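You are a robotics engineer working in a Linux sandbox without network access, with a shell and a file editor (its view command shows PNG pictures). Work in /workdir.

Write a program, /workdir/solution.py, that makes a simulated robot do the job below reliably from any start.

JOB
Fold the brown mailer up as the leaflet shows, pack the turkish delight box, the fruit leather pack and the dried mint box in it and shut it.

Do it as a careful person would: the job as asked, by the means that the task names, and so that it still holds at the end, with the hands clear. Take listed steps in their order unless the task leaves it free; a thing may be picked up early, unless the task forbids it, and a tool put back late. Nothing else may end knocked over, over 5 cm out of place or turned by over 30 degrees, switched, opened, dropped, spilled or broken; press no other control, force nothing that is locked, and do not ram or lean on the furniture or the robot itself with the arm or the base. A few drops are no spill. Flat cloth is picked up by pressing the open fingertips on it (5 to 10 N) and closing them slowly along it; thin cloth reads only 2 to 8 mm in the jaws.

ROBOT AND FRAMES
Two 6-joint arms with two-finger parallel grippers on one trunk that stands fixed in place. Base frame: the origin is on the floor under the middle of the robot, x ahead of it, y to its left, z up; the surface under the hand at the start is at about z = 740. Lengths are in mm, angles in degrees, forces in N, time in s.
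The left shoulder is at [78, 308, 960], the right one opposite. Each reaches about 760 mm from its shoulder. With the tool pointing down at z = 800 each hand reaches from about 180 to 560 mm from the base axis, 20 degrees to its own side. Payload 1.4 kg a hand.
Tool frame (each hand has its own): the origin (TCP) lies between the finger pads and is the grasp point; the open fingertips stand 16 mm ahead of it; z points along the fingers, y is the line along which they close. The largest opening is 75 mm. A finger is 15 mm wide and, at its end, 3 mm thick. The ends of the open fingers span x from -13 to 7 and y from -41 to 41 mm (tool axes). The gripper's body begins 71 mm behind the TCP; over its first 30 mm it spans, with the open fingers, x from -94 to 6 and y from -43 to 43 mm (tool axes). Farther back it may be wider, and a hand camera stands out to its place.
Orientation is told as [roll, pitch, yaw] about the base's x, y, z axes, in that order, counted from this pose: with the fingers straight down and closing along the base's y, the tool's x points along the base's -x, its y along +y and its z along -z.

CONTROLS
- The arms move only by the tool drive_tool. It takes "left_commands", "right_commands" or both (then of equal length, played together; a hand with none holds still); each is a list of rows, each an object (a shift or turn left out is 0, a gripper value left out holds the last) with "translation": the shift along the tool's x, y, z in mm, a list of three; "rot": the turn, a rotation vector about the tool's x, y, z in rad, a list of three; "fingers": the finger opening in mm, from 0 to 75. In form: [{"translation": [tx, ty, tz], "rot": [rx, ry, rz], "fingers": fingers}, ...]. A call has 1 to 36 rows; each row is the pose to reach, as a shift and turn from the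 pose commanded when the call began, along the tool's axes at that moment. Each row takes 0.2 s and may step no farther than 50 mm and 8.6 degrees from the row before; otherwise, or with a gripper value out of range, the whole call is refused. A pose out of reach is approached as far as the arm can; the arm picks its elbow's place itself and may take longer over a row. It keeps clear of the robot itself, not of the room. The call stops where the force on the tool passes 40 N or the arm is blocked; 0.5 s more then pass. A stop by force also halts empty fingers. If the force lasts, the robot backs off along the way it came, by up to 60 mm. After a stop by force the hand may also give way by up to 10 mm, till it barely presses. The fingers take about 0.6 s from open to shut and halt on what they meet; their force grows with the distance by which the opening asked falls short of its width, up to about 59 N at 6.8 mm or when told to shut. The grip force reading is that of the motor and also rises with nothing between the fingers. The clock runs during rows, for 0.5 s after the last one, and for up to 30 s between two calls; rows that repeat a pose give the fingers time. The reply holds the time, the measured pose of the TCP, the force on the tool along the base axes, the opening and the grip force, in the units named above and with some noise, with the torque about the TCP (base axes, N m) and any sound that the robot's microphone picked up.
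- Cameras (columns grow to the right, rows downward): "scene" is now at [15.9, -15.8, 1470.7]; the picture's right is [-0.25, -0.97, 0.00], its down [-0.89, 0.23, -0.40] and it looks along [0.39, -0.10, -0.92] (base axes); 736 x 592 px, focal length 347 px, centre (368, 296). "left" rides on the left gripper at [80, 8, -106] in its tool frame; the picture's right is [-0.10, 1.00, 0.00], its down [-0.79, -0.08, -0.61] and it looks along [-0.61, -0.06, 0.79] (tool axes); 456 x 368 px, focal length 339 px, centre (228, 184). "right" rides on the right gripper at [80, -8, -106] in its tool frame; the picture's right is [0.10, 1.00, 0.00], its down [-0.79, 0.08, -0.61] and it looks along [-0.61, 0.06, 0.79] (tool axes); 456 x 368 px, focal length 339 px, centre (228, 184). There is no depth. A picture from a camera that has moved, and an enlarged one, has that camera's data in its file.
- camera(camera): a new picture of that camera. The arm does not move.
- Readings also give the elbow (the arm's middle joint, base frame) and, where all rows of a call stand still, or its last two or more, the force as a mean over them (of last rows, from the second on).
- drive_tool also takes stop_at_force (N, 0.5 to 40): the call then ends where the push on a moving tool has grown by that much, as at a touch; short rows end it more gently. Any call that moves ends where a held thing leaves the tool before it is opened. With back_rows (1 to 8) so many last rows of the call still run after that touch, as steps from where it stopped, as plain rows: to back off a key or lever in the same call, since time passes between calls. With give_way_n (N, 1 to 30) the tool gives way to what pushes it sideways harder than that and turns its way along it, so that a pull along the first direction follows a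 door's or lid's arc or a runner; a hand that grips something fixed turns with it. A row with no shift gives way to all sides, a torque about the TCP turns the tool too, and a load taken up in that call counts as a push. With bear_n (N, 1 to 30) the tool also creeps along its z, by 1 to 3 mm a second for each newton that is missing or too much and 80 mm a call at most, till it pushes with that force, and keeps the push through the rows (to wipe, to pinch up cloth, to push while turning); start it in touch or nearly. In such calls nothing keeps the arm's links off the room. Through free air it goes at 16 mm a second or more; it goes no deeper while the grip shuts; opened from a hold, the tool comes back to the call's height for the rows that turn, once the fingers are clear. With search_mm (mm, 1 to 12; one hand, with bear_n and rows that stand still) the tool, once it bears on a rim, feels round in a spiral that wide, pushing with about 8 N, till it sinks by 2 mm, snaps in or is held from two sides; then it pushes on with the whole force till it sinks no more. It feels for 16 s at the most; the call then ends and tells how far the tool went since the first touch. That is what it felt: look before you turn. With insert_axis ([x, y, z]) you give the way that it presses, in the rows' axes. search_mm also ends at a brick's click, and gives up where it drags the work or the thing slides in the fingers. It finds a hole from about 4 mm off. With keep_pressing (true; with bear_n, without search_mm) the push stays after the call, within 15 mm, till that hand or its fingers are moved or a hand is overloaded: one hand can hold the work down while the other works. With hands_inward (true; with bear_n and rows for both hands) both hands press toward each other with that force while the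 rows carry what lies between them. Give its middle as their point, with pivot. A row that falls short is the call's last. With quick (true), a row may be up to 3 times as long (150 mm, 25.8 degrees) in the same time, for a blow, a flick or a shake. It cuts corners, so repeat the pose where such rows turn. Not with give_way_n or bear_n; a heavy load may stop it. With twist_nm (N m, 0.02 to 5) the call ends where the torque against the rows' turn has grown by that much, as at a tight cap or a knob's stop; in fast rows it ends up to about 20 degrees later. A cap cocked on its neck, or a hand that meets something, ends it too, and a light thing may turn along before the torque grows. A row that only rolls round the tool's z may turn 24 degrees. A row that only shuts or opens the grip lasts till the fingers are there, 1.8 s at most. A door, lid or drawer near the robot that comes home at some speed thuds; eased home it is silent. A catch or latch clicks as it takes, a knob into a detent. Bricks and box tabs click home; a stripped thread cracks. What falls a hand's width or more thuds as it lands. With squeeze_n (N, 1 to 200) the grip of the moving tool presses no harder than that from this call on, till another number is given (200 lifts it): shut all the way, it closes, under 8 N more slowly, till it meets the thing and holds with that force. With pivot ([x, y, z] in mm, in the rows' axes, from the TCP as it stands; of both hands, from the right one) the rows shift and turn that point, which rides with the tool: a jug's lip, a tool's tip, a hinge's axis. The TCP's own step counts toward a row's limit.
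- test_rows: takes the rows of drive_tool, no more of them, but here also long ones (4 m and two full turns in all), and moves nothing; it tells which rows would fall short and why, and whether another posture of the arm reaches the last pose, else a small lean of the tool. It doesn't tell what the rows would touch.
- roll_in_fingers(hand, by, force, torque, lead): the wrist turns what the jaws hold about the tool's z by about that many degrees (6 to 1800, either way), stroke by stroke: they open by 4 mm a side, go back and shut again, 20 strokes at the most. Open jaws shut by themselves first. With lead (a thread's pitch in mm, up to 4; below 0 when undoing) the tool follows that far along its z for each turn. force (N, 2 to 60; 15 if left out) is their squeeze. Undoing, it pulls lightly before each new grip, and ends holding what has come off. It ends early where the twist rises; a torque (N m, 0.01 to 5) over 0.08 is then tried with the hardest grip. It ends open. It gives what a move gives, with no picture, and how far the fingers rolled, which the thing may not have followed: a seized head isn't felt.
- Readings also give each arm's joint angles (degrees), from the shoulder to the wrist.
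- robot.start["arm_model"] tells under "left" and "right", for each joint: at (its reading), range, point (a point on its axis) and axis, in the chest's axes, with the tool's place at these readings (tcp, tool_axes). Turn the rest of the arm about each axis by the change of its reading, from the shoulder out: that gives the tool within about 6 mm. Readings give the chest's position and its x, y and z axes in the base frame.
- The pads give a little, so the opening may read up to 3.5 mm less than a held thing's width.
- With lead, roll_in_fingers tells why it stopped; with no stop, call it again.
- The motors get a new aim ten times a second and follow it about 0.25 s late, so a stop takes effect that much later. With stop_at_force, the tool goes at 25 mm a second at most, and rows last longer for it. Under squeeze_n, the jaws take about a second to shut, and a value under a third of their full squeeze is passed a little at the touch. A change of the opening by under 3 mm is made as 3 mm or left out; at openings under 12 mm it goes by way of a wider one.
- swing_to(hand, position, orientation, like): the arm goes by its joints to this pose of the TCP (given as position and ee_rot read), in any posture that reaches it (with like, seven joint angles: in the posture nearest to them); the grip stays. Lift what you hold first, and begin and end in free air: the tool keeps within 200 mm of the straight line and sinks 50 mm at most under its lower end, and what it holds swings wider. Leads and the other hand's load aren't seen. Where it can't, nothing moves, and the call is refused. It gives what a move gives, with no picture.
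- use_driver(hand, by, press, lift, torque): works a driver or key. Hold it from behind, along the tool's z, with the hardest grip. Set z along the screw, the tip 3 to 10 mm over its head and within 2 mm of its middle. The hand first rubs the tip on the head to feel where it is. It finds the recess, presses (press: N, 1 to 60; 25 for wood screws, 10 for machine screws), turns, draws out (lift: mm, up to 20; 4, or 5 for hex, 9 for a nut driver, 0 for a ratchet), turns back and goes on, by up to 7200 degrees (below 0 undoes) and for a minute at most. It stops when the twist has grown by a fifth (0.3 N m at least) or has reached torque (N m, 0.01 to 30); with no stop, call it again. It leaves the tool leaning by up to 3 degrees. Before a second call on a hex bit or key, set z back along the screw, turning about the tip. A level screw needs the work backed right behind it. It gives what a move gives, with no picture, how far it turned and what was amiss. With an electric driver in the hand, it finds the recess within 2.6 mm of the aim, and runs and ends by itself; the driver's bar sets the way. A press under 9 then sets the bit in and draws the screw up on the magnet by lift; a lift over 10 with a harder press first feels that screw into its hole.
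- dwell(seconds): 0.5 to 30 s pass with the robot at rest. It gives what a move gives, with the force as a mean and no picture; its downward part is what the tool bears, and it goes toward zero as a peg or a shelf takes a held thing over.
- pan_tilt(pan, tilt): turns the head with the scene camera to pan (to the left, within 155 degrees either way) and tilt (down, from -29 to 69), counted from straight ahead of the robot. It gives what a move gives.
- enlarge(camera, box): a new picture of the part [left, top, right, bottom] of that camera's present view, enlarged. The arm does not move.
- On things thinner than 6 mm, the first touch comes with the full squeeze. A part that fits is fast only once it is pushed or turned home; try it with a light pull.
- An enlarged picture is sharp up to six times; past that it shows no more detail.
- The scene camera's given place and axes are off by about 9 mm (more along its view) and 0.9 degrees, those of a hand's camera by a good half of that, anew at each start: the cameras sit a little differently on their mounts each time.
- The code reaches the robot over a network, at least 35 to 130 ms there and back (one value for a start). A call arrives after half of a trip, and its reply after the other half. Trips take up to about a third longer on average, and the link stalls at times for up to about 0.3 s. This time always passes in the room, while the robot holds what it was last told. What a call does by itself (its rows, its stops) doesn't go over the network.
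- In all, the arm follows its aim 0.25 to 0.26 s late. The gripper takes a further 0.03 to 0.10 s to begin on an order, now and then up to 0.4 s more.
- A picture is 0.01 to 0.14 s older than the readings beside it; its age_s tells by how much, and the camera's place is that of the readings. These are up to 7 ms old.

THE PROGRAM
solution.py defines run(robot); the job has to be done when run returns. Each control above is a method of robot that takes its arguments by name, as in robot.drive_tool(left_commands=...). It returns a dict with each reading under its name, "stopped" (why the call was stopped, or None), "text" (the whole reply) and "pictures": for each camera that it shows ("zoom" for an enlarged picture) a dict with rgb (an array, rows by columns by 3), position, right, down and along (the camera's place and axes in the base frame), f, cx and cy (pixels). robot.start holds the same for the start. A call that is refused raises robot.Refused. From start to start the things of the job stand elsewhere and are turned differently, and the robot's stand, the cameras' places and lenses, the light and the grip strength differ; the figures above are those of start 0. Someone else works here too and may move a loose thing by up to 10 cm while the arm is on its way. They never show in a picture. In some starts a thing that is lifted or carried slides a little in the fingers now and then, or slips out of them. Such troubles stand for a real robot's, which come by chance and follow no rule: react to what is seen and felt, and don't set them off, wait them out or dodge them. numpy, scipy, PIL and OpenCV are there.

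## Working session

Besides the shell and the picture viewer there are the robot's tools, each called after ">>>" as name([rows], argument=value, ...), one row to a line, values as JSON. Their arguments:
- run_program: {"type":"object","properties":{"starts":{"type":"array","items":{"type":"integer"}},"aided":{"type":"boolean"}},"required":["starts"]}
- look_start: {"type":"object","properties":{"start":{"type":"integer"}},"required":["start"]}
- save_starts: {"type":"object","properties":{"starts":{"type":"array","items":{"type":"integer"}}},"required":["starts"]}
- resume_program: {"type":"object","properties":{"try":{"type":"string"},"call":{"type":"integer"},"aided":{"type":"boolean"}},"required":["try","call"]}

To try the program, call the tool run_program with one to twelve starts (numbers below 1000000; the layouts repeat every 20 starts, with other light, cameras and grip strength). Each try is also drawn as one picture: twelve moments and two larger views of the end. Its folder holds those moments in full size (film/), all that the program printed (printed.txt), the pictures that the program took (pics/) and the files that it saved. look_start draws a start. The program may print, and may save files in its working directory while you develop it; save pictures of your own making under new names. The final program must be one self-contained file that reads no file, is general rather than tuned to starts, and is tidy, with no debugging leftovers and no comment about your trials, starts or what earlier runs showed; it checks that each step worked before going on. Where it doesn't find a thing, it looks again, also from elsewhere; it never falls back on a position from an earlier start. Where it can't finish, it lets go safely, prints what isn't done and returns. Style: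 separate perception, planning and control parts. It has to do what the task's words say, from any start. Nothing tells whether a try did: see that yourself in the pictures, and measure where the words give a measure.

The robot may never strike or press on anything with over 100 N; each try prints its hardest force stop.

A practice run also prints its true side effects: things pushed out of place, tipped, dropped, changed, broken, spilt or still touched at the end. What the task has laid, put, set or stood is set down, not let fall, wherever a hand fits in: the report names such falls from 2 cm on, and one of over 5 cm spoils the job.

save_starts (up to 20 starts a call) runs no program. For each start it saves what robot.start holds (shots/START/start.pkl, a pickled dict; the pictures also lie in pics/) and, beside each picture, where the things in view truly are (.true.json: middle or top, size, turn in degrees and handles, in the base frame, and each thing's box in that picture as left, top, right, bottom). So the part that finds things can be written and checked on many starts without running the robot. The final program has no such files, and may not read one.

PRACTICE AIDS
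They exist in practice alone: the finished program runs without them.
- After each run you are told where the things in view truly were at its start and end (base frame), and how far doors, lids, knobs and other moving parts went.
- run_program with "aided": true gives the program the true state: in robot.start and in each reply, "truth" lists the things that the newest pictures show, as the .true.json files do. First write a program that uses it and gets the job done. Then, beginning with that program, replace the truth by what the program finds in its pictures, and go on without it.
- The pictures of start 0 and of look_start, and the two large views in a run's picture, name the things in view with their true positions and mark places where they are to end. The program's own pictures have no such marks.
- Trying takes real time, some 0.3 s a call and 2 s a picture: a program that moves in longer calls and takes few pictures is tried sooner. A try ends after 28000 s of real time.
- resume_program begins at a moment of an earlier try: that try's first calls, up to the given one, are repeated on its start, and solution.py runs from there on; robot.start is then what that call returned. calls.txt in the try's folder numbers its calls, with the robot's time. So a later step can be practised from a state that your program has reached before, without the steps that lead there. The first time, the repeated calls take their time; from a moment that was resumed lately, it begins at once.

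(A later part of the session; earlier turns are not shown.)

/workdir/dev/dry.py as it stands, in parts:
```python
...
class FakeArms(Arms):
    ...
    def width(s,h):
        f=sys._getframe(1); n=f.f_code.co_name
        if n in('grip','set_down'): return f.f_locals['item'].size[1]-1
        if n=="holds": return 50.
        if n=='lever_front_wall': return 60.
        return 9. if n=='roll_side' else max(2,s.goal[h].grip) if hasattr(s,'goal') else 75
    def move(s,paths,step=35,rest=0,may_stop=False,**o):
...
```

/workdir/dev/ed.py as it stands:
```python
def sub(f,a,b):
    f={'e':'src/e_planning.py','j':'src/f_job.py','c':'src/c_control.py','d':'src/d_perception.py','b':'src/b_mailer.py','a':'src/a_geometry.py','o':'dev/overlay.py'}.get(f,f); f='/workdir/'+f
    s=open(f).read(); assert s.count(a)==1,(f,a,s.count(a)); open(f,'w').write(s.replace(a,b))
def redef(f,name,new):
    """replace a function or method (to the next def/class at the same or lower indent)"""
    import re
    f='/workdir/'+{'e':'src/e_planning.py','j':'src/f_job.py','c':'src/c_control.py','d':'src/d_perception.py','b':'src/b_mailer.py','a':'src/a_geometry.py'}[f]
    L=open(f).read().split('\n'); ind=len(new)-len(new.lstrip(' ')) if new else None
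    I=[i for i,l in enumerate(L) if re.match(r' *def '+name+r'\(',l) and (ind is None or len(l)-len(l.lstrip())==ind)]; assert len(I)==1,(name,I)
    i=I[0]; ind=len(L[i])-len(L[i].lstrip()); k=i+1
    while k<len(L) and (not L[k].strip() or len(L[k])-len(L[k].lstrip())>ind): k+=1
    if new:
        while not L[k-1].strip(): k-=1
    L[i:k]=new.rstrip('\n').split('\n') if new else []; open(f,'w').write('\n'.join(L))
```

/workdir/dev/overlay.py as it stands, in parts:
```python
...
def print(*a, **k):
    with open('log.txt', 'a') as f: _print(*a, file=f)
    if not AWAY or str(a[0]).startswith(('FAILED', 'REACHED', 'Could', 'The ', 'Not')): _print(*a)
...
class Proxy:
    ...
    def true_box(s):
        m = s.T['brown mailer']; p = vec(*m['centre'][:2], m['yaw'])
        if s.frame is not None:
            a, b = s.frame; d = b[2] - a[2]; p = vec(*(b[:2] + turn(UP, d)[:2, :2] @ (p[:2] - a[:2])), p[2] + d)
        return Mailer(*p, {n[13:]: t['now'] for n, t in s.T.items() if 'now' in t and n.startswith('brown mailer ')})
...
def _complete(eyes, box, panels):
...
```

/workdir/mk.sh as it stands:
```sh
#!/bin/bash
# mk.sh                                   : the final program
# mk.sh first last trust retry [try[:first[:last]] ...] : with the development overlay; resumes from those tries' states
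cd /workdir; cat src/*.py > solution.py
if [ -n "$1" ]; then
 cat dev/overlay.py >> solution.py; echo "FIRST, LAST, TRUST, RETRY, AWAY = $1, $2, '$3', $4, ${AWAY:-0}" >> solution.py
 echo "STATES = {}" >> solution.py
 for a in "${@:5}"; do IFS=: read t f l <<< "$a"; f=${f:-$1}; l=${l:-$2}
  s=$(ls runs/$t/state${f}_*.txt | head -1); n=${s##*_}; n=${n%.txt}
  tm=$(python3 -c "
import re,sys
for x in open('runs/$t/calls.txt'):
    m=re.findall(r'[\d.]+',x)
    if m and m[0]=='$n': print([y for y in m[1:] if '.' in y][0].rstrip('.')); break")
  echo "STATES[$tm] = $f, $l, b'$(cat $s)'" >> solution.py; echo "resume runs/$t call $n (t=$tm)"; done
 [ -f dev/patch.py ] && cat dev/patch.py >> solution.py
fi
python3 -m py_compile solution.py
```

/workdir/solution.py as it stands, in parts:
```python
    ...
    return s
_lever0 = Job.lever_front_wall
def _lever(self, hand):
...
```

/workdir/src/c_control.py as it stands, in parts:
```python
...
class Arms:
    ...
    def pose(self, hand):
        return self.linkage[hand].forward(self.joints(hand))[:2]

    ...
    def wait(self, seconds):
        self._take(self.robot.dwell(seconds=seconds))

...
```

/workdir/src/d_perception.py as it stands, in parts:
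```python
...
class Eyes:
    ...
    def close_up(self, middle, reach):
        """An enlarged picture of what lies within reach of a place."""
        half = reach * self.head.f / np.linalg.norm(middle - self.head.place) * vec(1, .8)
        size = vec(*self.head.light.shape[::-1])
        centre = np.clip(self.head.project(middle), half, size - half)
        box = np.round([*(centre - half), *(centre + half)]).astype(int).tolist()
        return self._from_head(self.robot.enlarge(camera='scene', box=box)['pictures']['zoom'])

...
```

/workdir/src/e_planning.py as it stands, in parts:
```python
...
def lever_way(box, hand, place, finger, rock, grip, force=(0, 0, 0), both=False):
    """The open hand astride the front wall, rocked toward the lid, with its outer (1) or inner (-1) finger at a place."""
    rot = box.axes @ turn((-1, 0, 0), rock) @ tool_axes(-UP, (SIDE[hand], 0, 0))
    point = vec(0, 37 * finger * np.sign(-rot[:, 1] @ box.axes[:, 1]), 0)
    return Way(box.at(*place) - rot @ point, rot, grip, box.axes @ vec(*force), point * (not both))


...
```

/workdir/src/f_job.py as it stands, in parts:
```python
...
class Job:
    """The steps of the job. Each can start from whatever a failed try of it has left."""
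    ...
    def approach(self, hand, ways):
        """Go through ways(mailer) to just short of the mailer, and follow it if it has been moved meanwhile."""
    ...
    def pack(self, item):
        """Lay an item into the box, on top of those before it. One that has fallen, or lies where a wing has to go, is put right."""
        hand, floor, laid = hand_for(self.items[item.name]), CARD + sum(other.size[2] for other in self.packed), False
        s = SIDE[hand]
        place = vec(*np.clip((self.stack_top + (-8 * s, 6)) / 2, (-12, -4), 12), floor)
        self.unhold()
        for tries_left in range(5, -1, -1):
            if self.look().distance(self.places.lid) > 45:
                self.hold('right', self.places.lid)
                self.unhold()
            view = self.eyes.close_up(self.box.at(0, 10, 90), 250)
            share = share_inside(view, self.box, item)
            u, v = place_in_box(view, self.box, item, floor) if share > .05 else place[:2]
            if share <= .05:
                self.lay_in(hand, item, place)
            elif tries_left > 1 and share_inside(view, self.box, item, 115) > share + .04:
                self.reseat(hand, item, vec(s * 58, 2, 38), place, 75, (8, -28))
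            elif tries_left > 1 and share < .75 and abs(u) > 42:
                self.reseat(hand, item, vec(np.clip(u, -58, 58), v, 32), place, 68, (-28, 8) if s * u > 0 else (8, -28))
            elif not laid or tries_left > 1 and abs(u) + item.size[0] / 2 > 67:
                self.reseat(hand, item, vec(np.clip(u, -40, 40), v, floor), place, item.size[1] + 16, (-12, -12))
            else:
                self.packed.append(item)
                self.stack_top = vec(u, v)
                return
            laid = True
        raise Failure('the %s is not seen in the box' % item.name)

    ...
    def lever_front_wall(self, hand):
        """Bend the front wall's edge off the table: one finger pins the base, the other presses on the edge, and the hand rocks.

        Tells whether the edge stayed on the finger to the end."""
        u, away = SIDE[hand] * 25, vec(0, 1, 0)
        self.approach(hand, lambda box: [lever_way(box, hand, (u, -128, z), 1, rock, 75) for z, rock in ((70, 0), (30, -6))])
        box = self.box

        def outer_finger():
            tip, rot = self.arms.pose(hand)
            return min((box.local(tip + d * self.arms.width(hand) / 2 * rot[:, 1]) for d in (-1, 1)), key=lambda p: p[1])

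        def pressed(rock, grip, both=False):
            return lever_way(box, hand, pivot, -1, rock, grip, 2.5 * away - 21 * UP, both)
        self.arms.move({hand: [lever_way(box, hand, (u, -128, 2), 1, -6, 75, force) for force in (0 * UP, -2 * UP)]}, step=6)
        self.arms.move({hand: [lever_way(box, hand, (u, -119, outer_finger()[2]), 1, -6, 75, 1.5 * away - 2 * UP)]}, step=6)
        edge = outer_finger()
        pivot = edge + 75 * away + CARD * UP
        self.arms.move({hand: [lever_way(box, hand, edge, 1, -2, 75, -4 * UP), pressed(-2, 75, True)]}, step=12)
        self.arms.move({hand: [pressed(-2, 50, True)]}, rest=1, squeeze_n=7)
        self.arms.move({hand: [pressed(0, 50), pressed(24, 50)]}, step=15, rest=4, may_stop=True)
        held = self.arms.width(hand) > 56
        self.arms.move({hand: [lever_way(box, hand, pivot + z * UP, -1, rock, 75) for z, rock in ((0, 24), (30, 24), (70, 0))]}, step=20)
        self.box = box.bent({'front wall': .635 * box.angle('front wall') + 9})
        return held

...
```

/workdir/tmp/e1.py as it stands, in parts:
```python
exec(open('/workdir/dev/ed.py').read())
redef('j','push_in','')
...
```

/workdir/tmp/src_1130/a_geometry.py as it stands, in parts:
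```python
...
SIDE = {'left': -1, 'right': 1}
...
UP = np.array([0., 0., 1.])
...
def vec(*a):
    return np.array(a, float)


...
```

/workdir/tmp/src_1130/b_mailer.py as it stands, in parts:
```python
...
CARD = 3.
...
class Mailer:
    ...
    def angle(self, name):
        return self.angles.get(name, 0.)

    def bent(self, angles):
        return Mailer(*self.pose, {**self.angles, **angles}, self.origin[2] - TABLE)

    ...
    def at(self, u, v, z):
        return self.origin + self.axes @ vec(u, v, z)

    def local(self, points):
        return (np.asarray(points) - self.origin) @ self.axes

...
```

```bash
cd /workdir && python3 - <<'E'
exec(open('dev/ed.py').read())
sub('j',"share < .75 and abs(u) > 42:","share < .75 and abs(u) > 30:")
sub('j',"vec(np.clip(u, -58, 58), v, 32), place, 68,","vec(54 * np.sign(u), v - 4, 24), place, 70,")
E
cp dev/patch.py dev/patch_slips.py; cat > dev/patch.py <<'E'

import os
def _lever(self, hand, squeeze=7, down=21, fwd=2.5, edge_v=-119):
    u, away = SIDE[hand] * 25, vec(0, 1, 0); R = self.eyes.robot
    self.approach(hand, lambda box: [lever_way(box, hand, (u, -128, z), 1, rock, 75) for z, rock in ((70, 0), (30, -6))])
    box = self.box
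    def fingers(b):
        tip, rot = self.arms.pose(hand)
        return sorted((b.local(tip + d * self.arms.width(hand) / 2 * rot[:, 1]) for d in (-1, 1)), key=lambda p: p[1])
    def show(tag):
        self.eyes.close_up(self.box.at(0, -60, 0), 200); _complete(self.eyes, self.box, ['front wall']); T = R.true_box()
        print('   %-7s F=%4.1f' % (tag, T.angle('front wall')), 'moved', box.local(T.origin)[:2], 'fingers', *fingers(T), 'w %.1f' % self.arms.width(hand), 'g', self.arms.reading[hand + '_gripper_force'], 'f', box.axes.T @ self.arms.reading[hand + '_force'])
    def pressed(rock, grip, both=False):
        return lever_way(box, hand, pivot, -1, rock, grip, fwd * away - down * UP, both)
    self.arms.move({hand: [lever_way(box, hand, (u, -128, 2), 1, -6, 75, force) for force in (0 * UP, -2 * UP)]}, step=6)
    self.arms.move({hand: [lever_way(box, hand, (u, edge_v, fingers(box)[0][2]), 1, -6, 75, 1.5 * away - 2 * UP)]}, step=6); show('edge')
    edge = fingers(box)[0]
    pivot = edge + 75 * away + CARD * UP
    self.arms.move({hand: [lever_way(box, hand, edge, 1, -2, 75, -4 * UP), pressed(-2, 75, True)]}, step=12); show('pressed')
    self.arms.move({hand: [pressed(-2, 50, True)]}, rest=1, squeeze_n=squeeze); show('squeeze')
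    for rock in (0, 8, 14, 19, 24):
        self.arms.move({hand: [pressed(rock, 50)]}, step=15, may_stop=True); show('rock %d' % rock)
    self.arms.move({hand: [pressed(24, 50)]}, rest=2, may_stop=True)
    held = self.arms.width(hand) > 56
    self.arms.move({hand: [lever_way(box, hand, pivot + z * UP, -1, rock, 75) for z, rock in ((0, 24), (30, 24), (70, 0))]}, step=20); show('end')
    self.box = box.bent({'front wall': R.true_box().angle('front wall')})
def _front(self):
    hand = 'right' if self.places.front.origin[1] < 0 else 'left'
    for o in eval(open('/workdir/tmp/lever.txt').read()):
        print('LEVER', o); _lever(self, hand, **o)
Job.fold_front_wall = _front
E
echo "[dict(), dict(squeeze=10)]" > tmp/lever.txt; sed -i "s#eval(open('/workdir/tmp/lever.txt').read())#LEVERS#" dev/patch.py; echo "LEVERS = [dict(), dict(squeeze=10)]" >> dev/patch.py; ./mk.sh 4 4 vision 0 133_start145 133_start154
```

```text
resume runs/133_start145 call 146 (t=296.4)
resume runs/133_start154 call 171 (t=350.8)
```

>>> resume_program(try="133_start154", call=171, aided=true)

```text
start 154: the program ran to its end; ended at 410 s after 46 calls; force stops 0; side effects: none; picture: runs/134_start154/film.png
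truly, at the start (base frame, mm): brown mailer middle [281.0, -52.0, 741.0], turned -116.0 degrees; turkish delight box middle [480.0, 289.0, 751.0], turned 172.0 degrees; brown mailer inside top [284.0, -54.0, 743.0], turned -116.0 degrees; fruit leather pack middle [480.0, 106.0, 749.0], turned -180.0 degrees; dried mint box middle [213.0, 181.0, 749.0], turned -116.0 degrees; brown mailer front wall middle [201.0, -13.0, 741.0], turned to 0.0 degrees (shut 90.0, open 0.0); brown mailer back wall middle [361.0, -91.0, 741.0], turned to -0.0 degrees (shut 90.0, open 0.0); brown mailer right outer wall middle [225.0, -165.0, 741.0], turned to -0.0 degrees (shut 90.0, open 0.0); brown mailer left outer wall middle [336.0, 61.0, 741.0], turned to -0.0 degrees (shut 90.0, open 0.0); brown mailer right back ear middle [309.0, -194.0, 741.0], turned to 0.0 degrees (shut 90.0, open 0.0); brown mailer left front ear middle [253.0, 90.0, 741.0], turned to -0.0 degrees (shut 90.0, open 0.0); brown mailer right wall top middle [210.0, -197.0, 741.0], turned to 0.0 degrees (shut 90.0, open 0.0); brown mailer left back ear middle [410.0, 13.0, 741.0], turned to 0.0 degrees (shut 90.0, open 0.0); brown mailer left wall top middle [352.0, 93.0, 741.0], turned to 0.0 degrees (shut 90.0, open 0.0); brown mailer lid middle [439.0, -130.0, 741.0], turned to -0.0 degrees (shut 90.0, open 0.0); brown mailer right inner wall middle [194.0, -229.0, 741.0], turned to 0.0 degrees (shut 90.0, open 0.0)
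truly, at the end (base frame, mm): brown mailer middle [371.0, 139.0, 742.0], turned -91.0 degrees; turkish delight box middle [404.0, 490.0, 751.0], turned 119.0 degrees; brown mailer inside top [375.0, 139.0, 743.0], turned -91.0 degrees; fruit leather pack middle [309.0, 483.0, 749.0], turned 119.0 degrees; brown mailer front wall middle [282.0, 141.0, 744.0], turned to 3.8 degrees (shut 90.0, open 0.0); brown mailer left front ear middle [286.0, 256.0, 744.0], turned to 0.0 degrees (shut 90.0, open 0.0); brown mailer left outer wall middle [373.0, 265.0, 742.0], turned to 0.1 degrees (shut 90.0, open 0.0); brown mailer right front ear middle [281.0, 26.0, 744.0], turned to 0.0 degrees (shut 90.0, open 0.0); brown mailer left wall top middle [374.0, 301.0, 742.0], turned to -0.0 degrees (shut 90.0, open 0.0); brown mailer right outer wall middle [368.0, 14.0, 742.0], turned to 0.0 degrees (shut 90.0, open 0.0); brown mailer back wall middle [460.0, 138.0, 741.0], turned to -0.0 degrees (shut 90.0, open 0.0); brown mailer left inner wall middle [375.0, 337.0, 742.0], turned to 0.0 degrees (shut 90.0, open 0.0); brown mailer left back ear middle [461.0, 253.0, 742.0], turned to 0.0 degrees (shut 90.0, open 0.0); brown mailer right wall top middle [367.0, -22.0, 742.0], turned to -0.0 degrees (shut 90.0, open 0.0); brown mailer right back ear middle [456.0, 23.0, 742.0], turned to 0.3 degrees (shut 90.0, open 0.0); brown mailer right inner wall middle [366.0, -58.0, 742.0], turned to 0.0 degrees (shut 90.0, open 0.0)
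truly, parts that move: brown mailer front wall turns from 90 (shut) to 0 (open) degrees: 0 at the start, 0 to 17.3 on the way, 3.8 at the end; brown mailer back wall turns from 90 (shut) to 0 (open) degrees: -0 at the start, -0 to -0 on the way, -0 at the end; brown mailer right outer wall turns from 90 (shut) to 0 (open) degrees: -0 at the start, -0 to -0 on the way, 0 at the end; brown mailer left outer wall turns from 90 (shut) to 0 (open) degrees: -0 at the start, -0 to 0.1 on the way, 0.1 at the end; brown mailer right back ear turns from 90 (shut) to 0 (open) degrees: 0 at the start, 0 to 0.3 on the way, 0.3 at the end; brown mailer left front ear turns from 90 (shut) to 0 (open) degrees: -0 at the start, -0 to -0 on the way, 0 at the end; brown mailer right wall top turns from 90 (shut) to 0 (open) degrees: 0 at the start, -0.1 to 0.1 on the way, -0 at the end; brown mailer left back ear turns from 90 (shut) to 0 (open) degrees: 0 at the start, 0 to 0 on the way, 0 at the end
4 fold the front wall t=349
LEVER {}
  [173] _lever:2264<_front:2289 [369.6 137.6 -91.6] t0 err [-0.2  0.8  0.6] 
   edge    F= 0.0 moved [0.8 0.2] fingers [ -26.2 -123.1    1.3] [-27.7 -48.5   8. ] w 75.0 g 0.0 f [-0.3 -1.7  2. ]
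   pressed F= 0.1 moved [0.7 1.2] fingers [ -25.7 -123.5    0.3] [-27.5 -48.7   2.7] w 74.8 g 0.0 f [ 0.8 -5.2 18.8]
   squeeze F= 0.6 moved [0.7 1.2] fingers [ -25.8 -123.     0.9] [-27.5 -49.8   2.7] w 73.2 g 5.9 f [ 1.2 -4.7 18.8]
   rock 0  F= 2.9 moved [0.7 1.2] fingers [ -26.2 -123.7    3.7] [-27.8 -50.5   2.9] w 73.2 g 6.7 f [ 0.1 -3.  18.3]
   rock 8  F=11.7 moved [0.7 1.2] fingers [ -26.2 -122.3   13.3] [-27.8 -50.2   2.9] w 72.8 g 4.3 f [ 0.5 -3.6 18.3]
   rock 14 F= 0.1 moved [0.7 1.2] fingers [ -25.9 -108.6   17.3] [-27.1 -50.7   3.3] w 59.6 g 0.2 f [ 0.2 -2.2 18.4]
   rock 19 F= 0.1 moved [0.8 0.2] fingers [-27.1 -96.8  17.8] [-26.9 -49.8   3.3] w 49.2 g 0.0 f [-0.6 -1.5 17.3]
   rock 24 F= 0.1 moved [0.8 0.2] fingers [-27.4 -94.5  22.3] [-27.3 -48.9   3.8] w 49.2 g 0.0 f [-0.7 -2.7 17.7]
   end     F= 0.1 moved [0.8 0.2] fingers [ -26.9 -120.5   75.7] [-26.8 -45.7  76.3] w 74.8 g 0.1 f [ 0.2  0.7 -0.4]
LEVER {'squeeze': 10}
  [195] _lever:2264<_front:2289 [369.6 137.6 -90.6] t0 err [-0.1  0.1 -0.3] 
   edge    F= 0.1 moved [0.1 0.1] fingers [ -26.5 -121.8    1.3] [-26.2 -47.4   8.3] w 74.8 g 0.2 f [-1.  -1.   0.6]
   pressed F= 0.1 moved [1.  5.2] fingers [ -25.  -123.9    0.3] [-24.9 -49.2   2.9] w 74.8 g 0.1 f [ 0.6  0.2 18.8]
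   squeeze F= 0.1 moved [1.  5.2] fingers [ -25.3 -123.1    0.3] [-25.2 -49.6   2.9] w 73.6 g 10.5 f [-0.7 -4.1 16.7]
   rock 0  F= 2.2 moved [1.  5.2] fingers [ -25.6 -123.5    2.7] [-25.5 -49.9   2.7] w 73.6 g 9.8 f [-0.6 -3.  18.3]
   rock 8  F=10.9 moved [1.  5.2] fingers [ -25.7 -122.3   12.6] [-25.5 -49.7   3.2] w 73.2 g 7.8 f [-0.1 -3.5 16.5]
   rock 14 F=17.3 moved [1.  5.2] fingers [ -25.6 -120.1   19.7] [-25.3 -49.1   3.4] w 72.8 g 6.0 f [ 0.5 -3.6 17.5]
   rock 19 F= 3.8 moved [2.  6.2] fingers [ -25.1 -101.7   18.3] [-24.2 -53.6   3.6] w 50.4 g 0.0 f [-0.5 -0.3 10.9]
   rock 24 F= 3.8 moved [2.  6.2] fingers [-25.7 -99.4  22. ] [-24.8 -52.9   3.6] w 50.0 g 0.1 f [-0.8 -1.3 15.5]
   end     F= 3.8 moved [2.  6.2] fingers [ -26.7 -126.3   76.2] [-26.1 -51.3  77.4] w 75.0 g 0.0 f [-0.5  1.6  0.1]
REACHED 4 t=410
```

>>> resume_program(try="133_start145", call=146, aided=true)

```text
start 145: the program ran to its end; ended at 377 s after 49 calls; force stops 0; side effects: none; picture: runs/135_start145/film.png
truly, at the start (base frame, mm): brown mailer middle [407.0, -175.0, 741.0], turned -71.0 degrees; turkish delight box middle [411.0, 254.0, 751.0], turned -12.0 degrees; brown mailer inside top [411.0, -174.0, 743.0], turned -71.0 degrees; fruit leather pack middle [535.0, 106.0, 749.0], turned 77.0 degrees; dried mint box middle [524.0, 259.0, 749.0], turned 64.0 degrees; brown mailer left front ear middle [287.0, -95.0, 741.0], turned to -0.0 degrees (shut 90.0, open 0.0); brown mailer left outer wall middle [366.0, -56.0, 741.0], turned to -0.0 degrees (shut 90.0, open 0.0); brown mailer left wall top middle [355.0, -22.0, 741.0], turned to 0.0 degrees (shut 90.0, open 0.0); brown mailer left inner wall middle [343.0, 11.0, 741.0], turned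 to 0.0 degrees (shut 90.0, open 0.0); brown mailer front wall middle [323.0, -204.0, 741.0], turned to 0.0 degrees (shut 90.0, open 0.0); brown mailer left back ear middle [453.0, -38.0, 741.0], turned to 0.0 degrees (shut 90.0, open 0.0); brown mailer back wall middle [491.0, -146.0, 741.0], turned to -0.0 degrees (shut 90.0, open 0.0); brown mailer right front ear middle [361.0, -312.0, 741.0], turned to -0.0 degrees (shut 90.0, open 0.0); brown mailer left lid wing middle [540.0, -18.0, 741.0], turned to 0.0 degrees (shut 90.0, open 0.0); brown mailer right outer wall middle [448.0, -294.0, 741.0], turned to -0.0 degrees (shut 90.0, open 0.0); brown mailer lid middle [574.0, -118.0, 741.0], turned to -0.0 degrees (shut 90.0, open 0.0)
truly, at the end (base frame, mm): brown mailer middle [411.0, -109.0, 742.0], turned -89.0 degrees; turkish delight box middle [405.0, 377.0, 751.0], turned -90.0 degrees; brown mailer inside top [415.0, -109.0, 743.0], turned -89.0 degrees; fruit leather pack middle [300.0, 379.0, 749.0], turned -90.0 degrees; dried mint box middle [494.0, 375.0, 749.0], turned -90.0 degrees; brown mailer front wall middle [324.0, -110.0, 749.0], turned to 13.0 degrees (shut 90.0, open 0.0); brown mailer right front ear middle [326.0, -225.0, 749.0], turned to 0.0 degrees (shut 90.0, open 0.0); brown mailer left front ear middle [324.0, 5.0, 749.0], turned to 0.0 degrees (shut 90.0, open 0.0); brown mailer right outer wall middle [413.0, -235.0, 742.0], turned to 0.2 degrees (shut 90.0, open 0.0); brown mailer right wall top middle [413.0, -271.0, 742.0], turned to 0.1 degrees (shut 90.0, open 0.0); brown mailer left outer wall middle [410.0, 17.0, 742.0], turned to 0.1 degrees (shut 90.0, open 0.0); brown mailer back wall middle [501.0, -108.0, 742.0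], turned to 0.0 degrees (shut 90.0, open 0.0); brown mailer right inner wall middle [413.0, -306.0, 742.0], turned to 0.1 degrees (shut 90.0, open 0.0); brown mailer right back ear middle [500.0, -223.0, 742.0], turned to 0.0 degrees (shut 90.0, open 0.0); brown mailer left wall top middle [410.0, 53.0, 742.0], turned to 0.1 degrees (shut 90.0, open 0.0); brown mailer left back ear middle [498.0, 7.0, 742.0], turned to 0.0 degrees (shut 90.0, open 0.0)
truly, parts that move: brown mailer left front ear turns from 90 (shut) to 0 (open) degrees: -0 at the start, -0 to -0 on the way, 0 at the end; brown mailer left outer wall turns from 90 (shut) to 0 (open) degrees: -0 at the start, -0 to 0.2 on the way, 0.1 at the end; brown mailer left wall top turns from 90 (shut) to 0 (open) degrees: 0 at the start, 0 to 0.1 on the way, 0.1 at the end; brown mailer left inner wall turns from 90 (shut) to 0 (open) degrees: 0 at the start, 0 to 0 on the way, 0 at the end; brown mailer front wall turns from 90 (shut) to 0 (open) degrees: 0 at the start, 0 to 33 on the way, 13 at the end; brown mailer left back ear turns from 90 (shut) to 0 (open) degrees: 0 at the start, 0 to 0 on the way, 0 at the end; brown mailer back wall turns from 90 (shut) to 0 (open) degrees: -0 at the start, -0 to -0 on the way, 0 at the end; brown mailer right front ear turns from 90 (shut) to 0 (open) degrees: -0 at the start, -0 to -0 on the way, 0 at the end
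4 fold the front wall t=296
LEVER {}
  [148] _lever:2264<_front:2289 [ 395.3 -106.9  -89.2] t0 err [-0.   0.1 -0. ] 
   edge    F=-0.0 moved [-0.8 10.1] fingers [  23.2 -121.7    1.2] [ 23.8 -47.5  10.6] w 74.8 g 0.1 f [ 0.4 -0.9  0.1]
   pressed F= 0.2 moved [-0.7 11.1] fingers [  22.9 -123.2    0.5] [ 23.4 -48.7   2.8] w 74.5 g 0.1 f [ 0.2 -4.  18. ]
   squeeze F= 0.4 moved [-0.7 11.1] fingers [  22.9 -122.6    0.9] [ 23.5 -50.5   2.8] w 72.1 g 10.5 f [-1.  -3.4 17.8]
   rock 0  F= 2.1 moved [-0.7 11.1] fingers [  23.2 -123.4    2.9] [ 23.6 -51.3   2.8] w 72.1 g 10.5 f [-0.1 -2.4 17.3]
   rock 8  F=11.3 moved [-0.7 11.1] fingers [  22.7 -121.5   12.8] [ 23.2 -50.4   2.8] w 71.8 g 8.3 f [-0.3 -3.2 17. ]
   rock 14 F=17.9 moved [-0.7 11.1] fingers [  22.4 -119.4   20.1] [ 22.7 -50.1   3. ] w 71.4 g 5.8 f [-0.7 -5.1 17.1]
   rock 19 F=23.3 moved [-0.7 11.1] fingers [  22.3 -116.5   25.8] [ 22.7 -52.    3.2] w 68.4 g 8.1 f [ 0.5 -3.7 19.5]
   rock 24 F=28.4 moved [-0.7 11.1] fingers [  21.8 -113.3   31.1] [ 22.1 -51.3   3.2] w 68.0 g 5.8 f [ 0.9 -5.  19.5]
   end     F= 9.9 moved [-0.7 12.1] fingers [  20.4 -120.8   78.1] [ 20.3 -46.   78.9] w 74.8 g 0.0 f [0.5 0.6 0. ]
LEVER {'squeeze': 10}
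  [170] _lever:2264<_front:2289 [ 407.3 -106.   -89.2] t0 err [-0.1  0.1  0. ] 
  [173] _lever:2264<_front:2289 [ 407.3 -106.   -89.2] t0 err [0.  0.2 0. ] 
   edge    F= 9.9 moved [ 0.2 -0. ] fingers [  24.9 -122.8    0.5] [ 25.2 -48.1   7.5] w 75.0 g 1.0 f [-1.3 -1.4  2.6]
   pressed F= 9.9 moved [ 0.2 -0. ] fingers [  24.8 -123.6    0.4] [ 25.9 -49.1   2.6] w 74.5 g 0.1 f [-0.2 -4.8 19.6]
   squeeze F= 9.9 moved [ 0.2 -0. ] fingers [  24.7 -122.1   -0.1] [ 25.7 -49.3   2.3] w 72.8 g 5.8 f [-0.2 -5.2 21. ]
   rock 0  F=13.0 moved [ 0.2 -0. ] fingers [  25.  -121.9    3.1] [ 25.9 -51.6   2.4] w 70.3 g 9.2 f [-0.9 -3.8 19.6]
   rock 8  F=21.3 moved [ 0.2 -0. ] fingers [  24.4 -120.3   12.5] [ 25.2 -51.2   2.8] w 69.8 g 6.3 f [ 0.9 -3.  19.2]
   rock 14 F=27.6 moved [0.2 1. ] fingers [  24.1 -118.4   19.5] [ 24.7 -53.7   3.1] w 66.8 g 7.1 f [ 0.2 -2.6 20.1]
   rock 19 F=28.6 moved [0.2 3. ] fingers [  23.5 -116.7   23.8] [ 24.2 -58.7   3.2] w 61.6 g 10.6 f [-0.5 -2.3 18.1]
   rock 24 F=33.0 moved [0.2 3. ] fingers [  23.2 -114.3   28.1] [ 23.8 -58.2   3.3] w 61.3 g 9.4 f [-0.4 -3.2 20.8]
   end     F=13.0 moved [0.2 3. ] fingers [  23.1 -124.1   75.5] [ 23.3 -49.1  76.2] w 75.0 g 0.1 f [-0.2 -0.3 -0.1]
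REACHED 4 t=377
```

```bash
cd /workdir && python3 - <<'E'
exec(open('dev/ed.py').read())
s=open('dev/patch.py').read()
s=s.replace("""    for rock in (0, 8, 14, 19, 24):
        self.arms.move({hand: [pressed(rock, 50)]}, step=15, may_stop=True); show('rock %d' % rock)
""","""    for rock, sq in stages:
        self.arms.move({hand: [pressed(rock, 50)]}, step=3, may_stop=True, squeeze_n=sq); print('    rock', rock, sq, 'w', self.arms.width(hand), 'g', self.arms.reading[hand + '_gripper_force'])
    show('rocked')
""").replace("edge_v=-119)","edge_v=-119, stages=())").replace("; show('edge')","").replace("; show('pressed')","").replace("; show('squeeze')","; print('    w', self.arms.width(hand), 'g', self.arms.reading[hand + '_gripper_force'])")
s=s[:s.index('LEVERS = [')]+"LEVERS = [dict(squeeze=8, stages=((5,9),(10,11),(15,13),(20,13),(25,13)))]*2\n"
open('dev/patch.py','w').write(s)
E
./mk.sh 4 4 vision 0 133_start145 133_start154
```

```text
resume runs/133_start145 call 146 (t=296.4)
resume runs/133_start154 call 171 (t=350.8)
```

>>> resume_program(try="133_start154", call=171, aided=true)

```text
start 154: the program ran to its end; ended at 412 s after 32 calls; force stops 0; side effects: none; picture: runs/136_start154/film.png
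truly, at the start (base frame, mm): brown mailer middle [281.0, -52.0, 741.0], turned -116.0 degrees; turkish delight box middle [480.0, 289.0, 751.0], turned 172.0 degrees; brown mailer inside top [284.0, -54.0, 743.0], turned -116.0 degrees; fruit leather pack middle [480.0, 106.0, 749.0], turned -180.0 degrees; dried mint box middle [213.0, 181.0, 749.0], turned -116.0 degrees; brown mailer front wall middle [201.0, -13.0, 741.0], turned to 0.0 degrees (shut 90.0, open 0.0); brown mailer back wall middle [361.0, -91.0, 741.0], turned to -0.0 degrees (shut 90.0, open 0.0); brown mailer right outer wall middle [225.0, -165.0, 741.0], turned to -0.0 degrees (shut 90.0, open 0.0); brown mailer left outer wall middle [336.0, 61.0, 741.0], turned to -0.0 degrees (shut 90.0, open 0.0); brown mailer right back ear middle [309.0, -194.0, 741.0], turned to 0.0 degrees (shut 90.0, open 0.0); brown mailer left front ear middle [253.0, 90.0, 741.0], turned to -0.0 degrees (shut 90.0, open 0.0); brown mailer right wall top middle [210.0, -197.0, 741.0], turned to 0.0 degrees (shut 90.0, open 0.0); brown mailer left back ear middle [410.0, 13.0, 741.0], turned to 0.0 degrees (shut 90.0, open 0.0); brown mailer left wall top middle [352.0, 93.0, 741.0], turned to 0.0 degrees (shut 90.0, open 0.0); brown mailer lid middle [439.0, -130.0, 741.0], turned to -0.0 degrees (shut 90.0, open 0.0); brown mailer right inner wall middle [194.0, -229.0, 741.0], turned to 0.0 degrees (shut 90.0, open 0.0)
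truly, at the end (base frame, mm): brown mailer middle [375.0, 140.0, 742.0], turned -92.0 degrees; turkish delight box middle [404.0, 490.0, 751.0], turned 119.0 degrees; fruit leather pack middle [309.0, 483.0, 749.0], turned 119.0 degrees; brown mailer front wall middle [287.0, 143.0, 746.0], turned to 7.1 degrees (shut 90.0, open 0.0); brown mailer left front ear middle [291.0, 258.0, 745.0], turned to 0.0 degrees (shut 90.0, open 0.0); brown mailer left outer wall middle [379.0, 266.0, 742.0], turned to 0.1 degrees (shut 90.0, open 0.0); brown mailer right front ear middle [285.0, 28.0, 745.0], turned to 0.0 degrees (shut 90.0, open 0.0); brown mailer left wall top middle [379.0, 302.0, 742.0], turned to -0.1 degrees (shut 90.0, open 0.0); brown mailer right outer wall middle [372.0, 14.0, 742.0], turned to 0.2 degrees (shut 90.0, open 0.0); brown mailer back wall middle [464.0, 138.0, 742.0], turned to -0.0 degrees (shut 90.0, open 0.0); brown mailer left inner wall middle [380.0, 337.0, 742.0], turned to 0.0 degrees (shut 90.0, open 0.0); brown mailer right wall top middle [371.0, -22.0, 742.0], turned to -0.0 degrees (shut 90.0, open 0.0); brown mailer right back ear middle [460.0, 23.0, 742.0], turned to 0.3 degrees (shut 90.0, open 0.0); brown mailer right inner wall middle [370.0, -57.0, 742.0], turned to 0.0 degrees (shut 90.0, open 0.0); brown mailer lid middle [552.0, 136.0, 742.0], turned to 0.0 degrees (shut 90.0, open 0.0); brown mailer left lid wing middle [555.0, 242.0, 742.0], turned to 0.0 degrees (shut 90.0, open 0.0)
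truly, parts that move: brown mailer front wall turns from 90 (shut) to 0 (open) degrees: 0 at the start, 0 to 23.7 on the way, 7.1 at the end; brown mailer back wall turns from 90 (shut) to 0 (open) degrees: -0 at the start, -0 to -0 on the way, -0 at the end; brown mailer right outer wall turns from 90 (shut) to 0 (open) degrees: -0 at the start, -0 to 0.2 on the way, 0.2 at the end; brown mailer left outer wall turns from 90 (shut) to 0 (open) degrees: -0 at the start, -0 to 0.2 on the way, 0.1 at the end; brown mailer right back ear turns from 90 (shut) to 0 (open) degrees: 0 at the start, 0 to 0.3 on the way, 0.3 at the end; brown mailer left front ear turns from 90 (shut) to 0 (open) degrees: -0 at the start, -0 to -0 on the way, 0 at the end; brown mailer right wall top turns from 90 (shut) to 0 (open) degrees: 0 at the start, 0 to 0 on the way, -0 at the end; brown mailer left back ear turns from 90 (shut) to 0 (open) degrees: 0 at the start, 0 to 0 on the way, 0 at the end
4 fold the front wall t=349
LEVER {'squeeze': 8, 'stages': ((5, 9), (10, 11), (15, 13), (20, 13), (25, 13))}
  [173] _lever:2264<_front:2290 [369.6 137.6 -91.6] t0 err [-0.2  0.6  0.6] 
    w 73.6 g 10.7
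    rock 5 9 w 73.6 g 9.4
    rock 10 11 w 73.2 g 8.0
    rock 15 13 w 70.0 g 8.6
    rock 20 13 w 50.0 g 0.0
    rock 25 13 w 49.6 g 0.1
   rocked  F= 5.4 moved [0.6 1.3] fingers [ -25.4 -100.9   24.3] [-26.1 -55.8   3.9] w 49.6 g 0.1 f [-0.9 -2.5 14.9]
   end     F= 5.4 moved [0.6 2.3] fingers [ -24.5 -122.8   76.1] [-25.7 -47.8  76.5] w 75.0 g 0.0 f [ 0.5  1.  -0.6]
LEVER {'squeeze': 8, 'stages': ((5, 9), (10, 11), (15, 13), (20, 13), (25, 13))}
  [188] _lever:2264<_front:2290 [371.6 137.7 -91.6] t0 err [-1.   0.1  0.6] 
    w 72.4 g 10.2
    rock 5 9 w 72.0 g 8.7
    rock 10 11 w 72.0 g 6.9
    rock 15 13 w 65.6 g 7.8
    rock 20 13 w 52.8 g 0.1
    rock 25 13 w 48.8 g 0.1
   rocked  F= 7.1 moved [0.9 7. ] fingers [ -24.7 -103.3   23.8] [-24.5 -59.    3.4] w 48.8 g 0.1 f [-0.  -3.6 15.3]
   end     F= 7.1 moved [0.9 9. ] fingers [ -21.2 -124.8   76.7] [-22.3 -49.8  77.3] w 75.0 g 0.0 f [0.9 1.5 0.7]
REACHED 4 t=411
```

```bash
cd /workdir && sed -i '/^LEVERS = /d' dev/patch.py && echo "LEVERS = [dict(squeeze=11, down=29, fwd=3, stages=((6,12),(11,13),(16,14),(20,14),(24,14)))]*2" >> dev/patch.py && ./mk.sh 4 4 vision 0 133_start145 133_start154
```

```text
resume runs/133_start145 call 146 (t=296.4)
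resume runs/133_start154 call 171 (t=350.8)
```

>>> resume_program(try="133_start154", call=171, aided=true)

```text
start 154: the program ran to its end; ended at 412 s after 32 calls; force stops 0; side effects: none; picture: runs/137_start154/film.png
truly, at the start (base frame, mm): brown mailer middle [281.0, -52.0, 741.0], turned -116.0 degrees; turkish delight box middle [480.0, 289.0, 751.0], turned 172.0 degrees; brown mailer inside top [284.0, -54.0, 743.0], turned -116.0 degrees; fruit leather pack middle [480.0, 106.0, 749.0], turned -180.0 degrees; dried mint box middle [213.0, 181.0, 749.0], turned -116.0 degrees; brown mailer front wall middle [201.0, -13.0, 741.0], turned to 0.0 degrees (shut 90.0, open 0.0); brown mailer back wall middle [361.0, -91.0, 741.0], turned to -0.0 degrees (shut 90.0, open 0.0); brown mailer right outer wall middle [225.0, -165.0, 741.0], turned to -0.0 degrees (shut 90.0, open 0.0); brown mailer left outer wall middle [336.0, 61.0, 741.0], turned to -0.0 degrees (shut 90.0, open 0.0); brown mailer right back ear middle [309.0, -194.0, 741.0], turned to 0.0 degrees (shut 90.0, open 0.0); brown mailer left front ear middle [253.0, 90.0, 741.0], turned to -0.0 degrees (shut 90.0, open 0.0); brown mailer right wall top middle [210.0, -197.0, 741.0], turned to 0.0 degrees (shut 90.0, open 0.0); brown mailer left back ear middle [410.0, 13.0, 741.0], turned to 0.0 degrees (shut 90.0, open 0.0); brown mailer left wall top middle [352.0, 93.0, 741.0], turned to 0.0 degrees (shut 90.0, open 0.0); brown mailer lid middle [439.0, -130.0, 741.0], turned to -0.0 degrees (shut 90.0, open 0.0); brown mailer right inner wall middle [194.0, -229.0, 741.0], turned to 0.0 degrees (shut 90.0, open 0.0)
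truly, at the end (base frame, mm): brown mailer middle [373.0, 140.0, 742.0], turned -91.0 degrees; turkish delight box middle [404.0, 490.0, 751.0], turned 119.0 degrees; fruit leather pack middle [309.0, 483.0, 749.0], turned 119.0 degrees; brown mailer front wall middle [286.0, 142.0, 752.0], turned to 18.6 degrees (shut 90.0, open 0.0); brown mailer left front ear middle [289.0, 257.0, 751.0], turned to 0.0 degrees (shut 90.0, open 0.0); brown mailer left outer wall middle [376.0, 266.0, 742.0], turned to 0.0 degrees (shut 90.0, open 0.0); brown mailer right front ear middle [284.0, 27.0, 751.0], turned to 0.0 degrees (shut 90.0, open 0.0); brown mailer left wall top middle [377.0, 302.0, 742.0], turned to -0.0 degrees (shut 90.0, open 0.0); brown mailer right outer wall middle [370.0, 14.0, 742.0], turned to 0.0 degrees (shut 90.0, open 0.0); brown mailer back wall middle [462.0, 138.0, 741.0], turned to -0.0 degrees (shut 90.0, open 0.0); brown mailer left inner wall middle [377.0, 337.0, 742.0], turned to 0.0 degrees (shut 90.0, open 0.0); brown mailer right wall top middle [369.0, -22.0, 742.0], turned to -0.0 degrees (shut 90.0, open 0.0); brown mailer right back ear middle [458.0, 23.0, 742.0], turned to 0.3 degrees (shut 90.0, open 0.0); brown mailer right inner wall middle [368.0, -57.0, 742.0], turned to 0.0 degrees (shut 90.0, open 0.0); brown mailer lid middle [549.0, 136.0, 742.0], turned to 0.0 degrees (shut 90.0, open 0.0); brown mailer left lid wing middle [552.0, 242.0, 742.0], turned to 0.0 degrees (shut 90.0, open 0.0)
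truly, parts that move: brown mailer front wall turns from 90 (shut) to 0 (open) degrees: 0 at the start, 0 to 41.6 on the way, 18.6 at the end; brown mailer back wall turns from 90 (shut) to 0 (open) degrees: -0 at the start, -0 to -0 on the way, -0 at the end; brown mailer right outer wall turns from 90 (shut) to 0 (open) degrees: -0 at the start, -0 to -0 on the way, 0 at the end; brown mailer left outer wall turns from 90 (shut) to 0 (open) degrees: -0 at the start, -0 to -0 on the way, 0 at the end; brown mailer right back ear turns from 90 (shut) to 0 (open) degrees: 0 at the start, 0 to 0.3 on the way, 0.3 at the end; brown mailer left front ear turns from 90 (shut) to 0 (open) degrees: -0 at the start, -0 to -0 on the way, 0 at the end; brown mailer right wall top turns from 90 (shut) to 0 (open) degrees: 0 at the start, 0 to 0 on the way, -0 at the end; brown mailer left back ear turns from 90 (shut) to 0 (open) degrees: 0 at the start, 0 to 0 on the way, 0 at the end
4 fold the front wall t=349
LEVER {'squeeze': 11, 'down': 29, 'fwd': 3, 'stages': ((6, 12), (11, 13), (16, 14), (20, 14), (24, 14))}
  [173] _lever:2264<_front:2290 [369.6 137.6 -91.6] t0 err [-0.2  0.6  0.6] 
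    w 74.4 g 13.5
    rock 6 12 w 74.0 g 11.7
    rock 11 13 w 73.6 g 10.0
    rock 16 14 w 73.2 g 14.5
    rock 20 14 w 72.8 g 12.5
    rock 24 14 w 72.0 g 9.4
   rocked  F=30.4 moved [0.5 3.3] fingers [ -25.1 -114.1   32.3] [-26.3 -48.3   3.1] w 72.0 g 9.4 f [ 0.6 -3.6 26. ]
   end     F=11.0 moved [0.5 3.3] fingers [ -25.9 -122.6   76.6] [-25.5 -47.6  77.5] w 75.0 g 0.0 f [ 0.6  0.4 -0.9]
LEVER {'squeeze': 11, 'down': 29, 'fwd': 3, 'stages': ((6, 12), (11, 13), (16, 14), (20, 14), (24, 14))}
  [188] _lever:2264<_front:2290 [372.6 137.7 -90.6] t0 err [-0.5  0.3 -0.4] 
    w 74.4 g 13.8
    rock 6 12 w 73.6 g 10.0
    rock 11 13 w 73.2 g 14.6
    rock 16 14 w 72.4 g 11.8
    rock 20 14 w 70.4 g 9.4
    rock 24 14 w 68.8 g 8.2
   rocked  F=41.6 moved [1.2 5.5] fingers [ -25.3 -111.6   31.1] [-25.3 -48.7   3.2] w 68.8 g 8.2 f [-0.3 -3.8 26.5]
   end     F=18.6 moved [1.2 5.5] fingers [ -24.6 -118.4   77.5] [-24.4 -43.6  78.4] w 74.8 g 0.1 f [ 0.6  1.3 -1.3]
REACHED 4 t=412
```

```bash
cd /workdir && python3 - <<'E'
exec(open('dev/ed.py').read())
sub('j',"2.5 * away - 21 * UP, both)","3 * away - 29 * UP, both)")
sub('j',"""rest=1, squeeze_n=7)
        self.arms.move({hand: [pressed(0, 50), pressed(24, 50)]}, step=15, rest=4, may_stop=True)
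""","""rest=1, squeeze_n=11)
        for rock, squeeze in ((6, 12), (11, 13), (16, 14), (20, 14), (24, 14)):
            self.arms.move({hand: [pressed(rock, 50)]}, step=3, may_stop=True, squeeze_n=squeeze)
        self.arms.wait(1)
""")
sub('j',".635 * box.angle('front wall') + 9})",".635 * box.angle('front wall') + 10})")
E
mv dev/patch.py dev/patch_lever.py; python3 - <<'E'
s=open('/workdir/dev/patch_slips.py').read()
open('/workdir/dev/patch.py','w').write(s[s.index('_lever0 ='):s.index('_run2')])
E
./mk.sh 4 4 vision 0 133_start145 133_start154
```

```text
resume runs/133_start145 call 146 (t=296.4)
resume runs/133_start154 call 171 (t=350.8)
```

>>> resume_program(try="133_start145", call=146, aided=true)

```text
start 145: the program ran to its end; ended at 479 s after 67 calls; force stops 0; side effects: none; picture: runs/138_start145/film.png
truly, at the start (base frame, mm): brown mailer middle [407.0, -175.0, 741.0], turned -71.0 degrees; turkish delight box middle [411.0, 254.0, 751.0], turned -12.0 degrees; brown mailer inside top [411.0, -174.0, 743.0], turned -71.0 degrees; fruit leather pack middle [535.0, 106.0, 749.0], turned 77.0 degrees; dried mint box middle [524.0, 259.0, 749.0], turned 64.0 degrees; brown mailer left front ear middle [287.0, -95.0, 741.0], turned to -0.0 degrees (shut 90.0, open 0.0); brown mailer left outer wall middle [366.0, -56.0, 741.0], turned to -0.0 degrees (shut 90.0, open 0.0); brown mailer left wall top middle [355.0, -22.0, 741.0], turned to 0.0 degrees (shut 90.0, open 0.0); brown mailer left inner wall middle [343.0, 11.0, 741.0], turned to 0.0 degrees (shut 90.0, open 0.0); brown mailer front wall middle [323.0, -204.0, 741.0], turned to 0.0 degrees (shut 90.0, open 0.0); brown mailer left back ear middle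 [453.0, -38.0, 741.0], turned to 0.0 degrees (shut 90.0, open 0.0); brown mailer back wall middle [491.0, -146.0, 741.0], turned to -0.0 degrees (shut 90.0, open 0.0); brown mailer right front ear middle [361.0, -312.0, 741.0], turned to -0.0 degrees (shut 90.0, open 0.0); brown mailer left lid wing middle [540.0, -18.0, 741.0], turned to 0.0 degrees (shut 90.0, open 0.0); brown mailer right outer wall middle [448.0, -294.0, 741.0], turned to -0.0 degrees (shut 90.0, open 0.0); brown mailer lid middle [574.0, -118.0, 741.0], turned to -0.0 degrees (shut 90.0, open 0.0)
truly, at the end (base frame, mm): brown mailer middle [344.0, -1.0, 742.0], turned -90.0 degrees; turkish delight box middle [405.0, 377.0, 751.0], turned -90.0 degrees; brown mailer inside top [348.0, -1.0, 743.0], turned -90.0 degrees; fruit leather pack middle [300.0, 379.0, 749.0], turned -90.0 degrees; dried mint box middle [494.0, 375.0, 749.0], turned -90.0 degrees; brown mailer right inner wall middle [346.0, -199.0, 742.0], turned to 0.1 degrees (shut 90.0, open 0.0); brown mailer left front ear middle [281.0, 113.0, 772.0], turned to -10.8 degrees (shut 90.0, open 0.0); brown mailer left back ear middle [431.0, 114.0, 742.0], turned to 0.0 degrees (shut 90.0, open 0.0); brown mailer left outer wall middle [343.0, 125.0, 742.0], turned to 0.0 degrees (shut 90.0, open 0.0); brown mailer left wall top middle [343.0, 160.0, 742.0], turned to 0.1 degrees (shut 90.0, open 0.0); brown mailer right wall top middle [346.0, -163.0, 742.0], turned to 0.1 degrees (shut 90.0, open 0.0); brown mailer left inner wall middle [343.0, 196.0, 742.0], turned to 0.0 degrees (shut 90.0, open 0.0); brown mailer right front ear middle [283.0, -117.0, 772.0], turned to -10.8 degrees (shut 90.0, open 0.0); brown mailer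 right outer wall middle [345.0, -127.0, 742.0], turned to 0.0 degrees (shut 90.0, open 0.0); brown mailer left lid wing middle [520.0, 106.0, 742.0], turned to 0.0 degrees (shut 90.0, open 0.0); brown mailer front wall middle [287.0, -2.0, 774.0], turned to 87.6 degrees (shut 90.0, open 0.0)
truly, parts that move: brown mailer left front ear turns from 90 (shut) to 0 (open) degrees: -0 at the start, -25.7 to -0 on the way, -10.8 at the end; brown mailer left outer wall turns from 90 (shut) to 0 (open) degrees: -0 at the start, -0 to 0.1 on the way, 0 at the end; brown mailer left wall top turns from 90 (shut) to 0 (open) degrees: 0 at the start, 0 to 0.1 on the way, 0.1 at the end; brown mailer left inner wall turns from 90 (shut) to 0 (open) degrees: 0 at the start, 0 to 0 on the way, 0 at the end; brown mailer front wall turns from 90 (shut) to 0 (open) degrees: 0 at the start, 0 to 147.4 on the way, 87.6 at the end; brown mailer left back ear turns from 90 (shut) to 0 (open) degrees: 0 at the start, 0 to 0 on the way, 0 at the end; brown mailer back wall turns from 90 (shut) to 0 (open) degrees: -0 at the start, -0 to -0 on the way, 0 at the end; brown mailer right front ear turns from 90 (shut) to 0 (open) degrees: -0 at the start, -25.7 to -0 on the way, -10.8 at the end
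4 fold the front wall t=296
  [151] lever_front_wall:1798<_lever:2264 [ 395.3 -106.9  -89.2] t0 err [-0.  0. -0.] 
   lever True 11.2
  [165] lever_front_wall:1798<_lever:2264 [ 403.3 -105.9  -90.2] t0 err [0.4 0.5 0.8] 
  [168] lever_front_wall:1798<_lever:2264 [ 403.3 -105.9  -90.2] t0 err [0.5 0.4 0.8] 
   lever True 18.7
  [183] pin:1558<lift_front_wall:1827 [ 406.3 -106.   -90.2] t0 err [0.2 0.4 0.8] 
  [185] lift_front_wall:1828<fold_front_wall:1869 [ 406.3 -106.   -90.2] t0 err [0.3 0.4 0.8] 
  [211] fold_front_wall:1878 [343.7   2.3 -90.2] t0 F=88 lfe=-11 rfe=-11 err [ 0.  -0.9  0.9] F-0 lfe+1 rfe+0
REACHED 4 t=479
```

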